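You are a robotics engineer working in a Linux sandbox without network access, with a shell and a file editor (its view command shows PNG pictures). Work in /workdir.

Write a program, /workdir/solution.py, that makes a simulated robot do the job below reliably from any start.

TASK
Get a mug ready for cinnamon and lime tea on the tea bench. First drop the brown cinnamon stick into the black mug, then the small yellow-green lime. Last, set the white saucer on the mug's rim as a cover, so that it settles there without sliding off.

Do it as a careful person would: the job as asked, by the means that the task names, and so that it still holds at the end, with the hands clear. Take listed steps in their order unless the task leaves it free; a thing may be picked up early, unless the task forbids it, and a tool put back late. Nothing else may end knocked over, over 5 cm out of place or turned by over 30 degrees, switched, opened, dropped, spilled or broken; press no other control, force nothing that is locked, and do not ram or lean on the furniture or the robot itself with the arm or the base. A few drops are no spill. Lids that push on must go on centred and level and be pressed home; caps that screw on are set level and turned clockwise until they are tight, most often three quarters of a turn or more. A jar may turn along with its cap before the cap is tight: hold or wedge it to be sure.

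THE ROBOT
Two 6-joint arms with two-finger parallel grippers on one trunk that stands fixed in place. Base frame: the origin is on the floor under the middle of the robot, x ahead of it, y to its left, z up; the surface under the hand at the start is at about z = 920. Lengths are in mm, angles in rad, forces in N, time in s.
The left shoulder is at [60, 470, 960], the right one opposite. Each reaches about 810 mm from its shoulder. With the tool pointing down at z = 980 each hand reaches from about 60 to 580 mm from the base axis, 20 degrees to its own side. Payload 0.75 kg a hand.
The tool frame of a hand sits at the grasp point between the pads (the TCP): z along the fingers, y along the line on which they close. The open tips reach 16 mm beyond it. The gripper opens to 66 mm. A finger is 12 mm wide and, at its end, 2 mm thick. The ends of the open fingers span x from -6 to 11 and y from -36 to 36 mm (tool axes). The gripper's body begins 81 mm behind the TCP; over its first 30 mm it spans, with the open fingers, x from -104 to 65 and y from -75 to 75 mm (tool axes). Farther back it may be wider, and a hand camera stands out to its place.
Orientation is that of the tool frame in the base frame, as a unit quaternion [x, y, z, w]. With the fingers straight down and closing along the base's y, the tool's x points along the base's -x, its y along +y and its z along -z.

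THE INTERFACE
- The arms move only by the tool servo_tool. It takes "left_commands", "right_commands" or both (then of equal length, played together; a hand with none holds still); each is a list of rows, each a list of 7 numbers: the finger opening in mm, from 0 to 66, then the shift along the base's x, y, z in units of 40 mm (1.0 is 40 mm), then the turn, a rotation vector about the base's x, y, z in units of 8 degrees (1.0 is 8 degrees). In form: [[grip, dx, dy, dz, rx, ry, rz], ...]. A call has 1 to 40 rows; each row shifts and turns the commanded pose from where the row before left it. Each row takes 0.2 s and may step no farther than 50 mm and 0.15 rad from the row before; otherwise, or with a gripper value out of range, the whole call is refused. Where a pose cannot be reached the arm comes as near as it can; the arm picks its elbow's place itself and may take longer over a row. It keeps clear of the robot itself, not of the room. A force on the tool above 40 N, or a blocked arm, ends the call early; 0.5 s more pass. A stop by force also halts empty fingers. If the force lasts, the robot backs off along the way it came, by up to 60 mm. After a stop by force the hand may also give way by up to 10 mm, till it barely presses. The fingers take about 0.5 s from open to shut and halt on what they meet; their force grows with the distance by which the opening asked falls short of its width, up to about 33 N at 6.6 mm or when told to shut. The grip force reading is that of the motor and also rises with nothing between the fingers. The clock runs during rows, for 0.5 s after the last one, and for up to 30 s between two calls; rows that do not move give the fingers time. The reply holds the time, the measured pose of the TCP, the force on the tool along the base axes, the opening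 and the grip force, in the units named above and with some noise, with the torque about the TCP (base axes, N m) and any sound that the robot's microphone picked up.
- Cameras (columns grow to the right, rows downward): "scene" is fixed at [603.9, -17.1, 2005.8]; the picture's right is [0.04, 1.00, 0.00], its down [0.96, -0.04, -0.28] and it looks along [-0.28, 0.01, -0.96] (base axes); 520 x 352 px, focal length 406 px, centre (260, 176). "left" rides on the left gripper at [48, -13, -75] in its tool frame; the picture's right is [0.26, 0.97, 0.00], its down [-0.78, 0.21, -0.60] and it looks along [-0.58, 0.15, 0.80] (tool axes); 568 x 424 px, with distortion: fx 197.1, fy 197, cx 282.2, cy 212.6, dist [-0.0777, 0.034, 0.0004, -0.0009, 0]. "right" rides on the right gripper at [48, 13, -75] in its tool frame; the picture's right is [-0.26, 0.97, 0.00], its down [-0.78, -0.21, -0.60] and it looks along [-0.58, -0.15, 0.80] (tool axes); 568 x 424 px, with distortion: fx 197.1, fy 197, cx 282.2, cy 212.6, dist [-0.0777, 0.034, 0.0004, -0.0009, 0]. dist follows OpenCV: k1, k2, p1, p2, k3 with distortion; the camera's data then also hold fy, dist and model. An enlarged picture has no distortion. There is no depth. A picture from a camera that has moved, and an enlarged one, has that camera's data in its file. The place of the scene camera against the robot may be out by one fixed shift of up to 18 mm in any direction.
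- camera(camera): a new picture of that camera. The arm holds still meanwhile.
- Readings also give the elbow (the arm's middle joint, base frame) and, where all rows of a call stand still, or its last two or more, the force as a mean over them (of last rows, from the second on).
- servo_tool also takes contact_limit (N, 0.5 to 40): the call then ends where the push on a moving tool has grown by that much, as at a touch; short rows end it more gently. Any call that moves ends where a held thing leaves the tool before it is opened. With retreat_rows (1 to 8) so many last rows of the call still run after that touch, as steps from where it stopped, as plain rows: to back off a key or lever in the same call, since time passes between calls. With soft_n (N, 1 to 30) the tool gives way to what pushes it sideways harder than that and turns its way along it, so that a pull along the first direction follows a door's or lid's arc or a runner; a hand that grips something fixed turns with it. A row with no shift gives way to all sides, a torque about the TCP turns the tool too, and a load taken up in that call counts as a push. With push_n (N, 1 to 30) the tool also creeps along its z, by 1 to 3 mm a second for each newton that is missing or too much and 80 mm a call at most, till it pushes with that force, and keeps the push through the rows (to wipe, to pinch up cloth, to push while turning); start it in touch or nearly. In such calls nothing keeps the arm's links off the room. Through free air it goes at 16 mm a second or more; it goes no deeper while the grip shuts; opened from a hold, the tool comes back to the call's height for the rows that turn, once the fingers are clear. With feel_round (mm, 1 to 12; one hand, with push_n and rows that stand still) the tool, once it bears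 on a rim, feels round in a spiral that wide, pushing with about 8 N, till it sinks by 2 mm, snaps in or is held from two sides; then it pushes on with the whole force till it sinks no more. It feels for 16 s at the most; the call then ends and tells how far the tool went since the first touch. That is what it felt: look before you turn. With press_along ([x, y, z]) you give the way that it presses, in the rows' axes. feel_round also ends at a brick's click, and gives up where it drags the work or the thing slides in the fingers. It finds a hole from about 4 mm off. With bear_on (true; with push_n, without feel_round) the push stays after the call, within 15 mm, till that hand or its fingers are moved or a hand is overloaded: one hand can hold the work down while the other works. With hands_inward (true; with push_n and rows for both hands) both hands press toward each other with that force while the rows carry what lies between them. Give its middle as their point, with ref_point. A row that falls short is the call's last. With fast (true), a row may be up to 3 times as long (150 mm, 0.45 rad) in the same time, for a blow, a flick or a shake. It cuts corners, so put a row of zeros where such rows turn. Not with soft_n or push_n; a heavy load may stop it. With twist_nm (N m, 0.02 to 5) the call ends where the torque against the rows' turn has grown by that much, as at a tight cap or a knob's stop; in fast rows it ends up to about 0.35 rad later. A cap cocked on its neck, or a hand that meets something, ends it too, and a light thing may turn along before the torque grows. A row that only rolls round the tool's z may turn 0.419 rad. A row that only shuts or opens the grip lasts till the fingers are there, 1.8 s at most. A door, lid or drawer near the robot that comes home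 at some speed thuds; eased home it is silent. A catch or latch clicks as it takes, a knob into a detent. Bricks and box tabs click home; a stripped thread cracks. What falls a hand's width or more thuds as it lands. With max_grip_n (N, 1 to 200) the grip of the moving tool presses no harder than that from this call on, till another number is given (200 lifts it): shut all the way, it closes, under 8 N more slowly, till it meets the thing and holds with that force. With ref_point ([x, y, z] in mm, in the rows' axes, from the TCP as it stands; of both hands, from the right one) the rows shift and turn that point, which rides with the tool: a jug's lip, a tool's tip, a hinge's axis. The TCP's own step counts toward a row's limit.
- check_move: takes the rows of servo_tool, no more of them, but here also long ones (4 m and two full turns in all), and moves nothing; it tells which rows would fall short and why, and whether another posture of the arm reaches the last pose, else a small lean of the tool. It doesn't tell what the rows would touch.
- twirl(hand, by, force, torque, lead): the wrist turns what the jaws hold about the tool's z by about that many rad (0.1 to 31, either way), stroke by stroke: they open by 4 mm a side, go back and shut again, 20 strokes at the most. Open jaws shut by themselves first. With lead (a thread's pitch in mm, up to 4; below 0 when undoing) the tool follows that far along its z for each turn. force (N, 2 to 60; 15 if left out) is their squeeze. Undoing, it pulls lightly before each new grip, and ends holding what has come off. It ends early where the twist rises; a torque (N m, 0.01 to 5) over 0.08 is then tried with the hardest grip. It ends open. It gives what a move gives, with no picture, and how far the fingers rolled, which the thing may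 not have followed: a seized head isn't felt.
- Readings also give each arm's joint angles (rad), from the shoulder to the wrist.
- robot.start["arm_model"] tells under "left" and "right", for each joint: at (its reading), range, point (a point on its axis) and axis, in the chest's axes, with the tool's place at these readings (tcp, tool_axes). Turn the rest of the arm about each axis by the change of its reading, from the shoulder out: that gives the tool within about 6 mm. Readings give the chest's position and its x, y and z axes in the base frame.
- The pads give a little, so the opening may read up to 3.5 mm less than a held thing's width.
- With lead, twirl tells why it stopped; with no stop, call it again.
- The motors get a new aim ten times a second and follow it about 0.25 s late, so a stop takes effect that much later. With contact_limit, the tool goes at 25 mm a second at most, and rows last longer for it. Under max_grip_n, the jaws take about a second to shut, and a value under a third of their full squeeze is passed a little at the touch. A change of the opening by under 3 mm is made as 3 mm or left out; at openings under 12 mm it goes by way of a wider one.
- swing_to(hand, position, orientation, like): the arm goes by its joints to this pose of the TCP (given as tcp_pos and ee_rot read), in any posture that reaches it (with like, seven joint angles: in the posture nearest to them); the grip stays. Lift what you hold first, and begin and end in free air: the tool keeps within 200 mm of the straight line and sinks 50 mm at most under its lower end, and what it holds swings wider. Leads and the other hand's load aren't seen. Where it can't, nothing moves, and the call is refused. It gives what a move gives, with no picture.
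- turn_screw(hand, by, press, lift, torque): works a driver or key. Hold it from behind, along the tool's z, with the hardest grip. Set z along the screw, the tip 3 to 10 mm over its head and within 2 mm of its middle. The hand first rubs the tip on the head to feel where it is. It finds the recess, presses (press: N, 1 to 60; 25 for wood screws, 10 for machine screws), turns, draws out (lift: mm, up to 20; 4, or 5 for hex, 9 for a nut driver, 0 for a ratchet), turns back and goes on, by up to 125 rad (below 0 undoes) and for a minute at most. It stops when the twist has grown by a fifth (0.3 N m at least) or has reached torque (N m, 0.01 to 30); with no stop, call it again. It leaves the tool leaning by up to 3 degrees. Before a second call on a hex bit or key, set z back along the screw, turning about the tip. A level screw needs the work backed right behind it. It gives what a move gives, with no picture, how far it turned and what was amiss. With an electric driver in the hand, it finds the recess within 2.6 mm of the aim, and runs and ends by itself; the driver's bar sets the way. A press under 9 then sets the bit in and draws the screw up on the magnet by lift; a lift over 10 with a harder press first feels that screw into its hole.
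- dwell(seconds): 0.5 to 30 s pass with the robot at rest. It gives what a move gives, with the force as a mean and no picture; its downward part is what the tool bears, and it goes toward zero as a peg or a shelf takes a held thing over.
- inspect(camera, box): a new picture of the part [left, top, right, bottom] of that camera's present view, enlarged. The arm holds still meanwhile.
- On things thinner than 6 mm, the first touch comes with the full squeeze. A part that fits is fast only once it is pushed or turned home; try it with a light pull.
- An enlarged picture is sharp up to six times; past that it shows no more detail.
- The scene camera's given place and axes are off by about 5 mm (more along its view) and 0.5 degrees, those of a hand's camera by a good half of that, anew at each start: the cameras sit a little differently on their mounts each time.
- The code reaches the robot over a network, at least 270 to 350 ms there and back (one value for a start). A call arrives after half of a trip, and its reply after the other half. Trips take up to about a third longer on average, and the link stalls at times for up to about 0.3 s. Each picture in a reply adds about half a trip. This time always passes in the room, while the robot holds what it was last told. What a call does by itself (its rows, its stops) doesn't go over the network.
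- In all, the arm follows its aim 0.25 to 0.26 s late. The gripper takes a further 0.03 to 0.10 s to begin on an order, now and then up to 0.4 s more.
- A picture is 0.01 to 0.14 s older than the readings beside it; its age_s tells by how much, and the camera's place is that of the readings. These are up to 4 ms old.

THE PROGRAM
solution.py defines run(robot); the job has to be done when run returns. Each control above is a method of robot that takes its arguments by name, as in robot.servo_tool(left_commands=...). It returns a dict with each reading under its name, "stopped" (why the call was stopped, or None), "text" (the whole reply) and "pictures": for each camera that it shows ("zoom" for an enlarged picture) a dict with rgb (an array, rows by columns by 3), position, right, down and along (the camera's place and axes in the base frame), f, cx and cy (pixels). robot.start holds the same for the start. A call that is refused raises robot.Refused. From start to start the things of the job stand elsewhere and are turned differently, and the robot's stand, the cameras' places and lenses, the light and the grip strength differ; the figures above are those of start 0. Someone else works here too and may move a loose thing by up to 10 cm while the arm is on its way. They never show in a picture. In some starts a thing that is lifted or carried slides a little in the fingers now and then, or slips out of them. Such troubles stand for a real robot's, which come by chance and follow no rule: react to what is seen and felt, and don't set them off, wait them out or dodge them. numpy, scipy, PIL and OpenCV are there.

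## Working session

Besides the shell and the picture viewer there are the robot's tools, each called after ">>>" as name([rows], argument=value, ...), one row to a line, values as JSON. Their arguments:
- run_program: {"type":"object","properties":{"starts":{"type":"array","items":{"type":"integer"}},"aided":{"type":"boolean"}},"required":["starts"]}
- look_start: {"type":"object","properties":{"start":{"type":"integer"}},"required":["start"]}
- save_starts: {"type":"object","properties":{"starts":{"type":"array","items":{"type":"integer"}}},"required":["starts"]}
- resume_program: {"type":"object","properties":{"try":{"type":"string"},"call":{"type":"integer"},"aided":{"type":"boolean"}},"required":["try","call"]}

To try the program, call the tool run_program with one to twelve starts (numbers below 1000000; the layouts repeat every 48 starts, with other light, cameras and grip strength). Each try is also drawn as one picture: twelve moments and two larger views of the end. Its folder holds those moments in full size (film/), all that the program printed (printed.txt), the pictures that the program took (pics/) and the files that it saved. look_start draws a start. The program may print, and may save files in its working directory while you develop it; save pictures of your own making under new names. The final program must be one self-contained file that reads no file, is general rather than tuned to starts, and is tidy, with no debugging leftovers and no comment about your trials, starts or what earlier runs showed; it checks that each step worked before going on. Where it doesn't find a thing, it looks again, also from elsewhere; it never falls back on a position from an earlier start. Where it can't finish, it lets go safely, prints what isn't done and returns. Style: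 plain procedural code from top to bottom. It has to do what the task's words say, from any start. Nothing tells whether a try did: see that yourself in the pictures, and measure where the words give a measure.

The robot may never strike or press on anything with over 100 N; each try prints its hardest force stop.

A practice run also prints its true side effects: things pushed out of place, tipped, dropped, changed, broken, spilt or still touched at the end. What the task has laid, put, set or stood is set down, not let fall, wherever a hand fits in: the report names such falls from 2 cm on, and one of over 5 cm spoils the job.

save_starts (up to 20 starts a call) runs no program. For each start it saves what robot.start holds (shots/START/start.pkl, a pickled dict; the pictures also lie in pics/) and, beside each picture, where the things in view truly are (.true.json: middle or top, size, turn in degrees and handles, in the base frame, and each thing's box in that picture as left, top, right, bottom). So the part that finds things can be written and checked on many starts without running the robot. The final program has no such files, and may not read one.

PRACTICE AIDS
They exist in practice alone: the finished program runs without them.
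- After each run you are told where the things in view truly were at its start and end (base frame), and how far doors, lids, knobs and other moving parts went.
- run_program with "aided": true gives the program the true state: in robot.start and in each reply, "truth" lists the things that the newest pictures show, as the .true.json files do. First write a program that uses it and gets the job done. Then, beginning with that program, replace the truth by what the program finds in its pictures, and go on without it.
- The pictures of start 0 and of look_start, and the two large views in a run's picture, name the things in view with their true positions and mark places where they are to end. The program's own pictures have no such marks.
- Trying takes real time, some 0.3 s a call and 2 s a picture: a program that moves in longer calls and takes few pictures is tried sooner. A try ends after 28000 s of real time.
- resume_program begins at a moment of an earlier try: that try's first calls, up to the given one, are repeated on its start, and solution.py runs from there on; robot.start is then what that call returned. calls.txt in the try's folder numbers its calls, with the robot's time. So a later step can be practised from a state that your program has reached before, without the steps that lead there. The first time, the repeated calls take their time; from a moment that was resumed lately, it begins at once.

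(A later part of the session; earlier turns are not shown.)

>>> run_program(starts=[1,5,8,10,18,21,28,30], aided=true)

```text
start 1: the program ran to its end; ended at 372 s after 208 calls; force stops 0; side effects: none; picture: runs/011_start1/film.png
truly, at the start (base frame, mm): cinnamon stick middle [425.0, -177.0, 926.0], turned 13.0 degrees; mug middle [648.0, 19.0, 969.0], turned -61.0 degrees; lime middle [427.0, -35.0, 939.0], turned -112.0 degrees; saucer middle [535.0, 190.0, 928.0], turned -56.0 degrees; tea glass middle [560.0, -380.0, 966.0], turned 150.0 degrees; gas knob middle [587.0, 610.0, 962.0], turned to 0.0 degrees (shut 0.0, open 160.0); coffee pot middle [643.0, 388.0, 972.0], turned -65.0 degrees; serving tray middle [645.0, -600.0, 930.0], turned 0.0 degrees
truly, at the end (base frame, mm): cinnamon stick middle [638.0, 25.0, 964.0], turned 77.0 degrees; mug middle [648.0, 19.0, 969.0], turned -61.0 degrees; lime middle [427.0, -35.0, 939.0], turned -112.0 degrees; saucer middle [535.0, 190.0, 928.0], turned -56.0 degrees; tea glass middle [560.0, -380.0, 966.0], turned 150.0 degrees; coffee pot middle [643.0, 388.0, 972.0], turned -65.0 degrees
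truly, parts that move: gas knob turns from 0 (shut) to 160 (open) degrees: 0 at the start, 0 to 0 on the way, 0 at the end; sugar plunger slides from 0 (shut) to 12 (open) mm: -0 at the start, -0 to -0 on the way, -0 at the end; tea plunger slides from 0 (shut) to 12 (open) mm: -0 at the start, -0 to -0 on the way, -0 at the end; coffee plunger slides from 0 (shut) to 12 (open) mm: -0 at the start, -0 to -0 on the way, -0 at the end; coffee plate dial turns from 0 (shut) to 160 (open) degrees: 0 at the start, 0 to 0 on the way, 0 at the end; spark button slides from 0 (shut) to 4 (open) mm: -0 at the start, -0 to -0 on the way, -0 at the end; mill crank turns from 0 (shut) to 360 (open) degrees: -0 at the start, -0 to -0 on the way, -0 at the end
the cinnamon stick is not to be seen
the cinnamon stick is not to be seen
the cinnamon stick is not to be seen
the cinnamon stick is not to be seen
the cinnamon stick is not to be seen
not done: ['cinnamon stick', 'lime', 'saucer']
calls 208 real 599s

start 5: the program ran to its end; ended at 430 s after 242 calls; force stops 0; side effects: none; picture: runs/011_start5/film.png
truly, at the start (base frame, mm): cinnamon stick middle [551.0, -136.0, 926.0], turned -144.0 degrees; mug middle [695.0, 94.0, 969.0], turned -63.0 degrees; lime middle [527.0, 169.0, 939.0], turned 68.0 degrees; saucer middle [636.0, 274.0, 928.0], turned -112.0 degrees
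truly, at the end (base frame, mm): cinnamon stick middle [691.0, 118.0, 963.0], turned -119.0 degrees; mug middle [695.0, 94.0, 969.0], turned -63.0 degrees; lime middle [527.0, 169.0, 939.0], turned 68.0 degrees; saucer middle [636.0, 274.0, 928.0], turned -112.0 degrees
truly, parts that move: tokens drawer slides from 0 (shut) to 336 (open) mm: 0 at the start, 0 to 0 on the way, 0 at the end; tea plunger slides from 0 (shut) to 12 (open) mm: -0 at the start, -0 to -0 on the way, -0 at the end; mill crank turns from 0 (shut) to 360 (open) degrees: -0 at the start, -0 to -0 on the way, -0 at the end; spoons drawer slides from 0 (shut) to 336 (open) mm: 0 at the start, 0 to 0 on the way, 0 at the end; sugar plunger slides from 0 (shut) to 12 (open) mm: -0 at the start, -0 to -0 on the way, -0 at the end; coffee plunger slides from 0 (shut) to 12 (open) mm: -0 at the start, -0 to -0 on the way, -0 at the end; coffee plate dial turns from 0 (shut) to 160 (open) degrees: 0 at the start, 0 to 0 on the way, 0 at the end
relay; the lime is not where it was
the lime is not where it was
the lime is not where it was
the lime is not where it was
the lime is not where it was
the lime is not where it was
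not done: ['lime', 'saucer']
calls 242 real 651s

start 8: the program ran to its end; ended at 328 s after 222 calls; force stops 0; side effects: none; picture: runs/011_start8/film.png
truly, at the start (base frame, mm): cinnamon stick middle [443.0, -78.0, 926.0], turned 165.0 degrees; mug middle [524.0, 25.0, 969.0], turned -6.0 degrees; lime middle [391.0, 173.0, 939.0], turned -84.0 degrees; saucer middle [615.0, 165.0, 928.0], turned -98.0 degrees; tea glass middle [560.0, -330.0, 966.0], turned 150.0 degrees; water glass middle [560.0, -730.0, 978.0], turned 0.0 degrees; serving tray middle [645.0, -550.0, 930.0], turned 0.0 degrees
truly, at the end (base frame, mm): cinnamon stick middle [497.0, 24.0, 958.0], turned -72.0 degrees; mug middle [524.0, 25.0, 969.0], turned -6.0 degrees; lime middle [516.0, 19.0, 942.0], turned 60.0 degrees; saucer middle [502.0, 28.0, 1024.0], turned -119.0 degrees; tea glass middle [560.0, -330.0, 966.0], turned 150.0 degrees; water glass middle [560.0, -730.0, 978.0], turned 0.0 degrees; coffee pot middle [643.0, 438.0, 972.0], turned -65.0 degrees; serving tray middle [645.0, -550.0, 930.0], turned 0.0 degrees
truly, parts that move: tokens drawer slides from 0 (shut) to 336 (open) mm: 0 at the start, 0 to 0 on the way, 0 at the end; spoons drawer slides from 0 (shut) to 336 (open) mm: 0 at the start, 0 to 0 on the way, 0 at the end; sugar plunger slides from 0 (shut) to 12 (open) mm: -0 at the start, -0 to -0 on the way, -0 at the end; tea plunger slides from 0 (shut) to 12 (open) mm: -0 at the start, -0 to -0 on the way, -0 at the end; coffee plunger slides from 0 (shut) to 12 (open) mm: -0 at the start, -0 to -0 on the way, -0 at the end; coffee plate dial turns from 0 (shut) to 160 (open) degrees: 0 at the start, 0 to 0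 on the way, 0 at the end; gas knob turns from 0 (shut) to 160 (open) degrees: 0 at the start, 0 to 0 on the way, 0 at the end
something holds the right hand back
the mug is not where it was
something holds the right hand back
off 3.1 [-2.9  1.8 -0.7] [ 3.8 -1.4]
not done: []
calls 222 real 597s

start 10: the program ran to its end; ended at 199 s after 128 calls; force stops 2, the hardest at 40 N; side effects: saucer is still touched; saucer does not stay where it was left; picture: runs/011_start10/film.png
truly, at the start (base frame, mm): cinnamon stick middle [495.0, -358.0, 926.0], turned -48.0 degrees; mug middle [649.0, -113.0, 969.0], turned 22.0 degrees; lime middle [478.0, -45.0, 939.0], turned -18.0 degrees; saucer middle [537.0, 109.0, 928.0], turned -2.0 degrees; gas knob middle [587.0, 510.0, 962.0], turned to 0.0 degrees (shut 0.0, open 160.0); spark button middle [595.0, 630.0, 964.0], slid to -0.0 (shut 0.0, open 4.0); sponge middle [555.0, 702.0, 934.0]; coffee pot middle [649.0, -239.0, 972.0], turned -80.0 degrees
truly, at the end (base frame, mm): cinnamon stick middle [637.0, -93.0, 966.0], turned -57.0 degrees; mug middle [649.0, -113.0, 969.0], turned 22.0 degrees; lime middle [623.0, -120.0, 944.0], turned 151.0 degrees; saucer middle [548.0, 126.0, 961.0], turned 6.0 degrees; coffee cup middle [681.0, 130.0, 948.0], turned -180.0 degrees; coffee plate dial middle [723.0, 200.0, 962.0], turned to 0.0 degrees (shut 0.0, open 160.0); teaspoon middle [761.0, 40.0, 924.0], turned 10.0 degrees; coffee pot middle [643.0, 288.0, 972.0], turned -65.0 degrees; coffee plate middle [835.0, 200.0, 963.0], turned -90.0 degrees; coffee pot middle [649.0, -239.0, 972.0], turned -80.0 degrees; gas knob middle [587.0, 510.0, 962.0], turned to 0.0 degrees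 (shut 0.0, open 160.0); spark button middle [595.0, 630.0, 964.0], slid to -0.0 (shut 0.0, open 4.0); sponge middle [555.0, 702.0, 934.0]
truly, parts that move: gas knob turns from 0 (shut) to 160 (open) degrees: 0 at the start, 0 to 0 on the way, 0 at the end; spark button slides from 0 (shut) to 4 (open) mm: -0 at the start, -0 to -0 on the way, -0 at the end; tea plunger slides from 0 (shut) to 12 (open) mm: -0 at the start, -0 to -0 on the way, -0 at the end; sugar plunger slides from 0 (shut) to 12 (open) mm: -0 at the start, -0 to -0 on the way, -0 at the end; mill crank turns from 0 (shut) to 360 (open) degrees: -0 at the start, -0 to -0 on the way, -0 at the end; coffee plate dial turns from 0 (shut) to 160 (open) degrees: 0 at the start, 0 to 0 on the way, 0 at the end
the right hand was stopped: stopped in row 5 (right hand): the force on the tool passed its limit at 40 N (the readings are from after the stop); the commanded pose is now the measured one
CRASH ", line 131, in play
    raise Trouble(f'the {hand} hand was stopped: {reply["stopped"]}')
<run_path>.Trouble: the right hand was stopped: stopped in row 4 (right hand): the force on the tool passed its limit at 40 N (the readings are from after the stop); the commanded pose is now the measured one

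calls 128 real 351s

start 18: the program ran to its end; ended at 304 s after 182 calls; force stops 0; side effects: none; picture: runs/011_start18/film.png
truly, at the start (base frame, mm): cinnamon stick middle [480.0, -82.0, 926.0], turned -94.0 degrees; mug middle [597.0, 53.0, 969.0], turned -149.0 degrees; lime middle [340.0, 42.0, 939.0], turned -98.0 degrees; saucer middle [603.0, 236.0, 928.0], turned 88.0 degrees; tea glass middle [610.0, -330.0, 966.0], turned 150.0 degrees; water glass middle [610.0, -730.0, 978.0], turned 0.0 degrees
truly, at the end (base frame, mm): cinnamon stick middle [618.0, 50.0, 965.0], turned -72.0 degrees; mug middle [597.0, 52.0, 969.0], turned -149.0 degrees; lime middle [340.0, 42.0, 939.0], turned -98.0 degrees; saucer middle [603.0, 236.0, 928.0], turned 88.0 degrees; tea glass middle [610.0, -330.0, 966.0], turned 150.0 degrees
truly, parts that move: tokens drawer slides from 0 (shut) to 336 (open) mm: 0 at the start, 0 to 0 on the way, 0 at the end; tea plunger slides from 0 (shut) to 12 (open) mm: -0 at the start, -0 to -0 on the way, -0 at the end; sugar plunger slides from 0 (shut) to 12 (open) mm: -0 at the start, -0 to -0 on the way, -0 at the end; spoons drawer slides from 0 (shut) to 336 (open) mm: 0 at the start, 0 to 0 on the way, 0 at the end; coffee plunger slides from 0 (shut) to 12 (open) mm: -0 at the start, -0 to -0 on the way, -0 at the end; coffee plate dial turns from 0 (shut) to 160 (open) degrees: 0 at the start, 0 to 0 on the way, 0 at the end; gas knob turns from 0 (shut) to 160 (open) degrees: 0 at the start, 0 to 0 on the way, 0 at the end; mill crank turns from 0 (shut) to 360 (open) degrees: -0 at the start, -0 to -0 on the way, -0 at the end
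the cinnamon stick is not to be seen
the cinnamon stick is not to be seen
the cinnamon stick is not to be seen
no hand can bring the cinnamon stick to the mug
the cinnamon stick is not where it was
not done: ['cinnamon stick', 'lime', 'saucer']
calls 182 real 476s

start 21: the program ran to its end; ended at 41 s after 30 calls; force stops 0; side effects: cinnamon stick is still touched; picture: runs/011_start21/film.png
truly, at the start (base frame, mm): cinnamon stick middle [507.0, -137.0, 926.0], turned -56.0 degrees; mug middle [549.0, 40.0, 969.0], turned -179.0 degrees; lime middle [452.0, 146.0, 939.0], turned 61.0 degrees; saucer middle [634.0, 164.0, 928.0], turned -177.0 degrees; tea glass middle [610.0, -330.0, 966.0], turned 150.0 degrees; gas knob middle [637.0, 660.0, 962.0], turned to 0.0 degrees (shut 0.0, open 160.0); water glass middle [610.0, -730.0, 978.0], turned 0.0 degrees
truly, at the end (base frame, mm): cinnamon stick middle [510.0, -135.0, 926.0], turned -56.0 degrees; mug middle [549.0, 40.0, 969.0], turned -179.0 degrees; lime middle [452.0, 146.0, 939.0], turned 61.0 degrees; saucer middle [634.0, 164.0, 928.0], turned -177.0 degrees; tea glass middle [610.0, -330.0, 966.0], turned 150.0 degrees; coffee pot middle [699.0, -89.0, 972.0], turned -80.0 degrees; coffee pot middle [698.0, -215.0, 978.0], turned -85.0 degrees; steel jug middle [743.0, -356.0, 980.0], turned -160.0 degrees; spoons drawer middle [478.0, 171.0, 764.0], slid to 0.0 (shut 0.0, open 336.0); tea plunger middle [884.0, -210.0, 1138.0], slid to -0.0 (shut 0.0, open 12.0)
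truly, parts that move: gas knob turns from 0 (shut) to 160 (open) degrees: 0 at the start, 0 to 0 on the way, 0 at the end; tokens drawer slides from 0 (shut) to 336 (open) mm: 0 at the start, 0 to 0 on the way, 0 at the end; spoons drawer slides from 0 (shut) to 336 (open) mm: 0 at the start, 0 to 0 on the way, 0 at the end; sugar plunger slides from 0 (shut) to 12 (open) mm: -0 at the start, -0 to -0 on the way, -0 at the end; tea plunger slides from 0 (shut) to 12 (open) mm: -0 at the start, -0 to -0 on the way, -0 at the end
the grasp missed the cinnamon stick
CRASH 
  File "solution.py", line 896, in g
    r = f(**kw); s.n += 1
    return self._answer()
           ~~~~~~~~~~~~^^
Refused: 66.1 is not a number from 0 to 66

calls 29 real 75s

start 28: the program ran to its end; ended at 366 s after 203 calls; force stops 0; side effects: none; picture: runs/011_start28/film.png
truly, at the start (base frame, mm): cinnamon stick middle [349.0, -231.0, 926.0], turned 135.0 degrees; mug middle [601.0, 17.0, 969.0], turned -175.0 degrees; lime middle [426.0, 58.0, 939.0], turned -72.0 degrees; saucer middle [522.0, 180.0, 928.0], turned -18.0 degrees; tea glass middle [560.0, -380.0, 966.0], turned 150.0 degrees; gas knob middle [587.0, 610.0, 962.0], turned to 0.0 degrees (shut 0.0, open 160.0); coffee pot middle [643.0, 388.0, 972.0], turned -65.0 degrees; spark button middle [595.0, 730.0, 964.0], slid to -0.0 (shut 0.0, open 4.0); serving tray middle [645.0, -600.0, 930.0], turned 0.0 degrees
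truly, at the end (base frame, mm): cinnamon stick middle [609.0, 26.0, 964.0], turned 17.0 degrees; mug middle [601.0, 17.0, 969.0], turned -175.0 degrees; lime middle [426.0, 58.0, 939.0], turned -72.0 degrees; saucer middle [522.0, 180.0, 928.0], turned -18.0 degrees; tea glass middle [560.0, -380.0, 966.0], turned 150.0 degrees; coffee pot middle [643.0, 388.0, 972.0], turned -65.0 degrees
truly, parts that move: gas knob turns from 0 (shut) to 160 (open) degrees: 0 at the start, 0 to 0 on the way, 0 at the end; spark button slides from 0 (shut) to 4 (open) mm: -0 at the start, -0 to -0 on the way, -0 at the end; coffee plunger slides from 0 (shut) to 12 (open) mm: -0 at the start, -0 to -0 on the way, -0 at the end; sugar plunger slides from 0 (shut) to 12 (open) mm: -0 at the start, -0 to -0 on the way, -0 at the end; coffee plate dial turns from 0 (shut) to 160 (open) degrees: 0 at the start, 0 to 0 on the way, 0 at the end; tea plunger slides from 0 (shut) to 12 (open) mm: -0 at the start, -0 to -0 on the way, -0 at the end; mill crank turns from 0 (shut) to 360 (open) degrees: -0 at the start, -0 to -0 on the way, -0 at the end
the cinnamon stick is not to be seen
the cinnamon stick is not to be seen
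the cinnamon stick is not to be seen
the cinnamon stick is not to be seen
the cinnamon stick is not to be seen
not done: ['cinnamon stick', 'lime', 'saucer']
calls 203 real 561s

start 30: the program ran to its end; ended at 286 s after 193 calls; force stops 0; side effects: none; picture: runs/011_start30/film.png
truly, at the start (base frame, mm): cinnamon stick middle [425.0, -204.0, 926.0], turned 106.0 degrees; mug middle [644.0, 27.0, 969.0], turned 6.0 degrees; lime middle [539.0, 23.0, 939.0], turned -112.0 degrees; saucer middle [594.0, 203.0, 928.0], turned -66.0 degrees; tea glass middle [610.0, -330.0, 966.0], turned 150.0 degrees; gas knob middle [637.0, 660.0, 962.0], turned to 0.0 degrees (shut 0.0, open 160.0); water glass middle [610.0, -730.0, 978.0], turned 0.0 degrees
truly, at the end (base frame, mm): mug middle [643.0, 27.0, 969.0], turned 7.0 degrees; lime middle [628.0, 10.0, 976.0], turned 116.0 degrees; saucer middle [624.0, 25.0, 1024.0], turned -71.0 degrees; tea glass middle [610.0, -330.0, 966.0], turned 150.0 degrees
truly, parts that move: gas knob turns from 0 (shut) to 160 (open) degrees: 0 at the start, 0 to 0 on the way, 0 at the end; tokens drawer slides from 0 (shut) to 336 (open) mm: 0 at the start, 0 to 0 on the way, 0 at the end; spoons drawer slides from 0 (shut) to 336 (open) mm: 0 at the start, 0 to 0 on the way, 0 at the end; coffee plate dial turns from 0 (shut) to 160 (open) degrees: 0 at the start, 0 to 0 on the way, 0 at the end; coffee plunger slides from 0 (shut) to 12 (open) mm: -0 at the start, -0 to -0 on the way, -0 at the end; sugar plunger slides from 0 (shut) to 12 (open) mm: -0 at the start, -0 to -0 on the way, -0 at the end; tea plunger slides from 0 (shut) to 12 (open) mm: -0 at the start, -0 to -0 on the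 way, -0 at the end
the mug is not where it was
the saucer is not where it was
off 1.2 [-0.1  1.3 -1.9] [ 3.  -1.7]
not done: []
calls 193 real 507s
```

```bash
cd /workdir; ls; wc -l src/*.py; cat src/1_head.py src/2_motion.py
```

```text
dev
pics
runs
shots
solution.py
src
start0
   50 src/1_head.py
  190 src/2_motion.py
  226 src/3_vision.py
  135 src/4_plan.py
  274 src/5_steps.py
  875 total
"""Drop the cinnamon stick and then the lime into the mug, and cover the mug with the saucer.

The scene camera finds the things and checks each step. The hand cameras aim the grasps and
drops, since a hand truly lies a little off its readings. Lengths are in mm.
"""
from itertools import product

import cv2
import numpy as np
from scipy.ndimage import gaussian_filter1d, maximum_filter
from scipy.optimize import least_squares
from scipy.spatial import cKDTree
from scipy.spatial.transform import Rotation

STICK, LIME, MUG, SAUCER = 'cinnamon stick', 'lime', 'mug', 'saucer'
UP, SIDE = np.array([0.0, 0.0, 1.0]), np.array([0.0, 1.0, 0.0])

# The things. Each is located by one feature: the middle of the stick and of the lime,
# the inner edge of the mug's rim, and the saucer's gold ring.
BENCH, RING_HEIGHT = 920.0, 14.0
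HEIGHT = {STICK: BENCH + 6, LIME: BENCH + 19, MUG: BENCH + 98, SAUCER: BENCH + RING_HEIGHT}
STICK_LENGTH, LIME_WIDTH, MOUTH_RADIUS, RING_RADIUS = 81.0, 39.5, 36.0, 50.0
DEPTH_DOUBT = {STICK: 0.1, LIME: 0.1, MUG: 0.0, SAUCER: 0.02}       # share of the distance
OUTLINE = {STICK: (42, BENCH + 12), LIME: (22, BENCH + 42),          # radius, top
           MUG: (55, BENCH + 98), SAUCER: (56, BENCH + 16)}
OPENING = {STICK: 46, LIME: 66, SAUCER: 26}
SQUEEZE = {STICK: 18, LIME: 15, SAUCER: 200}
LOOKS = {STICK: (85, 35), LIME: (100, 60), SAUCER: (90, 40, 25)}      # how far short of the grasp
APPROACH, RELEASE = {STICK: 80, LIME: 55}, {STICK: 15, LIME: 22}      # heights over the rim
HELD_WIDTH = {STICK: (6, 18), LIME: (30, 48), SAUCER: (0.7, 10)}

# The robot.
OTHER = {'left': 'right', 'right': 'left'}
SHOULDER = {'left': np.array([60.0, 470.0, 960.0]), 'right': np.array([60.0, -470.0, 960.0])}
UPPER_ARM, FOREARM, HAND = np.array([60.0, 0.0, 300.0]), 300.0, 200.0
JOINT_LIMITS = np.array([[-3.0, -1.75, 0.2, -2.9, -1.75, -3.0], [3.0, 1.18, 3.0, 2.9, 2.1, 3.0]])
HAND_CORNERS = np.array([(x, side * y, z) for side in (-1, 1) for x, y, z in [
    (0, 36, 10), (-18, 45, -35), (18, 45, -35), (-25, 75, -81), (25, 75, -81),
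    (-104, 25, -81), (-104, 25, -130), (65, 25, -75)]], float)
TRAVEL_HEIGHT = BENCH + 195

arms = {}       # per hand: its readings, its commanded joint angles and what it holds
places = {}     # per thing: where the scene camera last saw it, and its direction
scene = {'rise': 0.0}      # by how much the scene camera reckons things too high


class Trouble(Exception):
    """A step went wrong and has to be begun anew."""


# ---------------------------------------------------------------- geometry

def unit(v):
    return v / np.linalg.norm(v)


def flat(v):
    return v * [1, 1, 0]


def turn(axis, angle):
    return cv2.Rodrigues(axis * angle)[0]


def righting(normal):
    """The least rotation that sets this normal upright."""
    return Rotation.align_vectors([UP], [normal])[0].as_matrix()


def outward(hand, point):
    """The level direction from the shoulder to a point."""
    return unit(flat(point - SHOULDER[hand]))


def pointing(way, pitch, roll=0):
    """The tool heading a level way, pitch degrees below level, rolled about itself."""
    return turn(UP, np.arctan2(way[1], way[0])) @ turn(SIDE, np.radians(90 + pitch)) @ turn(UP, np.radians(roll))


def facing(hand, point, pitch, roll=0):
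    return pointing(outward(hand, point), pitch, roll)


def tool_pose(hand, q):
    upper = turn(UP, q[0]) @ turn(SIDE, q[1])
    fore = upper @ turn(SIDE, q[2])
    rot = fore @ turn(UP, q[3]) @ turn(SIDE, q[4]) @ turn(UP, q[5])
    return SHOULDER[hand] + upper @ UPPER_ARM + FOREARM * fore[:, 2] + HAND * rot[:, 2], rot


def joints_for(hand, pos, rot, spare=0):
    """Joint angles for a tool pose; None unless it is in reach with spare mm left over."""
    wrist = pos - HAND * rot[:, 2] - SHOULDER[hand]
    span, upper = np.linalg.norm(wrist), np.linalg.norm(UPPER_ARM)
    if not 150 < span < upper + FOREARM - 5 - spare:
        return None
    crook = np.arctan2(UPPER_ARM[0], UPPER_ARM[2])
    waist = np.arctan2(wrist[1], wrist[0])
    shoulder = (np.arccos(wrist[2] / span) - crook
                - np.arccos((upper ** 2 + span ** 2 - FOREARM ** 2) / (2 * upper * span)))
    elbow = crook + np.arccos((span ** 2 - upper ** 2 - FOREARM ** 2) / (2 * upper * FOREARM))
    rest = (turn(UP, waist) @ turn(SIDE, shoulder + elbow)).T @ rot
    twist = np.arctan(rest[1, 2] / rest[0, 2]) if abs(rest[1, 2]) > 1e-6 else 0.0
    rest = turn(UP, -twist) @ rest
    q = np.array([waist, shoulder, elbow, twist,
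                  np.arctan2(rest[0, 2], rest[2, 2]), np.arctan2(rest[1, 0], rest[1, 1])])
    return q if np.all((JOINT_LIMITS[0] < q) & (q < JOINT_LIMITS[1])) else None


# ---------------------------------------------------------------- moving

def take_readings(hand, reply):
    arm = arms[hand]
    arm['q'] = np.delete(reply[hand + '_joint angles'], 2) * ([-1, 1, 1, -1, 1, -1] if hand == 'left' else 1)
    arm['pos'], arm['rot'] = tool_pose(hand, arm['q'])
    arm['width'] = reply[hand + '_width']


def usual_lag(hand, q):
    """Reading minus command of each joint, after it has turned up (row 0) or down (row 1)."""
    reach = np.linalg.norm(flat(tool_pose(hand, q)[0] - SHOULDER[hand]))
    return np.array([[-0.004, 0.002, -0.008, 0, -0.003, 0],
                     [0.004, 0.012 + 5.8e-5 * reach, 0.018, 0, 0.012, 0]])


def play(robot, hand, rows, **options):
    for k in range(0, len(rows), 40):
        reply = robot.servo_tool(**{hand + '_commands': rows[k:k + 40]}, **options)
        take_readings(hand, reply)
        if reply['stopped']:
            raise Trouble(f'the {hand} hand was stopped: {reply["stopped"]}')


def joint_steps(hand, first, last, step):
    """Joint angles on the way from first to last, at most step mm and 0.12 rad of the tool apart."""
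    points = np.array([tool_pose(hand, q)[0] for q in np.linspace(first, last, 9)])
    length = 8 * np.linalg.norm(np.diff(points, axis=0), axis=1).max()
    way = last - first
    angle = np.abs(way[[0, 3, 5]]).sum() + abs(way[[1, 2, 4]].sum())
    return np.linspace(first, last, 1 + int(np.ceil(max(1, length / step, angle / 0.12))))[1:]


def drive(robot, hand, pos, rot, step=25, learn=True):
    """Go to a pose by the joints, step mm a row, leading each joint by what friction holds it back."""
    arm = arms[hand]
    goal = joints_for(hand, pos, rot)
    if goal is None:
        raise Trouble(f'a pose is out of the {hand} hand\'s reach')
    way = goal - arm['q']
    least = np.array([0.002, 0.002, 0.003, np.inf, 0.005, np.inf])
    ways = np.array([way > least, way < -least])
    kept = np.where(np.isfinite(least), arm['q'] - arm['aim'], 0)
    first = arm['q'] - np.select(ways, usual_lag(hand, arm['q']) + arm['extra lag'], kept)
    last = goal - np.select(ways, usual_lag(hand, goal) + arm['extra lag'], kept)
    path = [arm['aim'], *joint_steps(hand, arm['aim'], first, 35), *joint_steps(hand, first, last, step)]
    poses = [tool_pose(hand, q) for q in path]
    play(robot, hand, [[arm['grip'], *(p1 - p0) / 40, *Rotation.from_matrix(r1 @ r0.T).as_rotvec(degrees=True) / 8]
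                       for (p0, r0), (p1, r1) in zip(poses, poses[1:])])
    arm['aim'] = last
    if learn:
        extra = np.clip(arm['q'] - last - usual_lag(hand, goal), -0.025, 0.025)
        arm['extra lag'] = np.where(ways, extra, arm['extra lag'])
    if arm['holds'] and not holding(hand, arm['holds']):
        raise Trouble(f'the {arm["holds"]} slipped out of the fingers')


def settle(robot, hand, pos, rot, step=15, within=2.5):
    """Go to a pose and correct until the readings agree with it."""
    for turns in range(3):
        drive(robot, hand, pos, rot, step)
        off = np.linalg.norm(arms[hand]['pos'] - pos)
        if off < within:
            break
        if turns and off > 9:
            raise Trouble(f'something holds the {hand} hand back')


def touch_down(robot, hand, pos, rot, way, doubt):
    """Creep along way through pos, give or take doubt mm, until the hand is held up. True if it was."""
    arm = arms[hand]
    settle(robot, hand, pos - way * doubt, rot, step=8)
    for depth in np.arange(-doubt + 3, doubt + 9, 3):
        before = arm['pos']
        drive(robot, hand, pos + way * depth, rot, learn=False)
        behind = (pos + way * depth - arm['pos'])[2] / way[2]
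        if behind > 7 or behind > 3.5 and (arm['pos'] - before)[2] / way[2] < 1.3:
            return True
    return False


def set_grip(robot, hand, opening, squeeze=200):
    arms[hand]['grip'] = opening
    play(robot, hand, [[opening, 0, 0, 0, 0, 0, 0]] * 3, max_grip_n=squeeze)


def holding(hand, name):
    low, high = HELD_WIDTH[name]
    return low < arms[hand]['width'] < high


def let_go(robot, hand, opening):
    arms[hand]['holds'] = None
    set_grip(robot, hand, opening)


def swing(robot, hand, pos, rot):
    """Go to a pose by an absolute command, so that the commanded pose is known again."""
    q = joints_for(hand, pos, rot)
    like = np.insert(q * ([-1, 1, 1, -1, 1, -1] if hand == 'left' else 1), 2, 0)
    take_readings(hand, robot.swing_to(hand=hand, position=pos.tolist(), like=like.tolist(),
                                       orientation=Rotation.from_matrix(rot).as_quat().tolist()))
    arms[hand].update({'aim': q, 'extra lag': np.zeros((2, 6))})


def drawn_in(hand, pos, rot):
    """This position, drawn toward the shoulder as far as the arm's reach needs."""
    for back in range(0, 250, 10):
        if joints_for(hand, pos - back * outward(hand, pos), rot, 6) is not None:
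            return pos - back * outward(hand, pos)
    raise Trouble(f'a pose is out of the {hand} hand\'s reach')


def rise(robot, hand):
    arm = arms[hand]
    if arm['pos'][2] < TRAVEL_HEIGHT - 20:
        drive(robot, hand, drawn_in(hand, flat(arm['pos']) + UP * TRAVEL_HEIGHT, arm['rot']), arm['rot'], step=15)


def travel(robot, hand, pos, rot):
    """Go over all things to above a pose."""
    rise(robot, hand)
    drive(robot, hand, drawn_in(hand, flat(pos) + UP * max(pos[2], TRAVEL_HEIGHT), rot), rot)


def park(robot, hand):
    """Take the hand out of the scene camera's view of the work."""
    pos = SHOULDER[hand] + [220, 0, 210]
    swing(robot, hand, pos, facing(hand, pos, 80))
```

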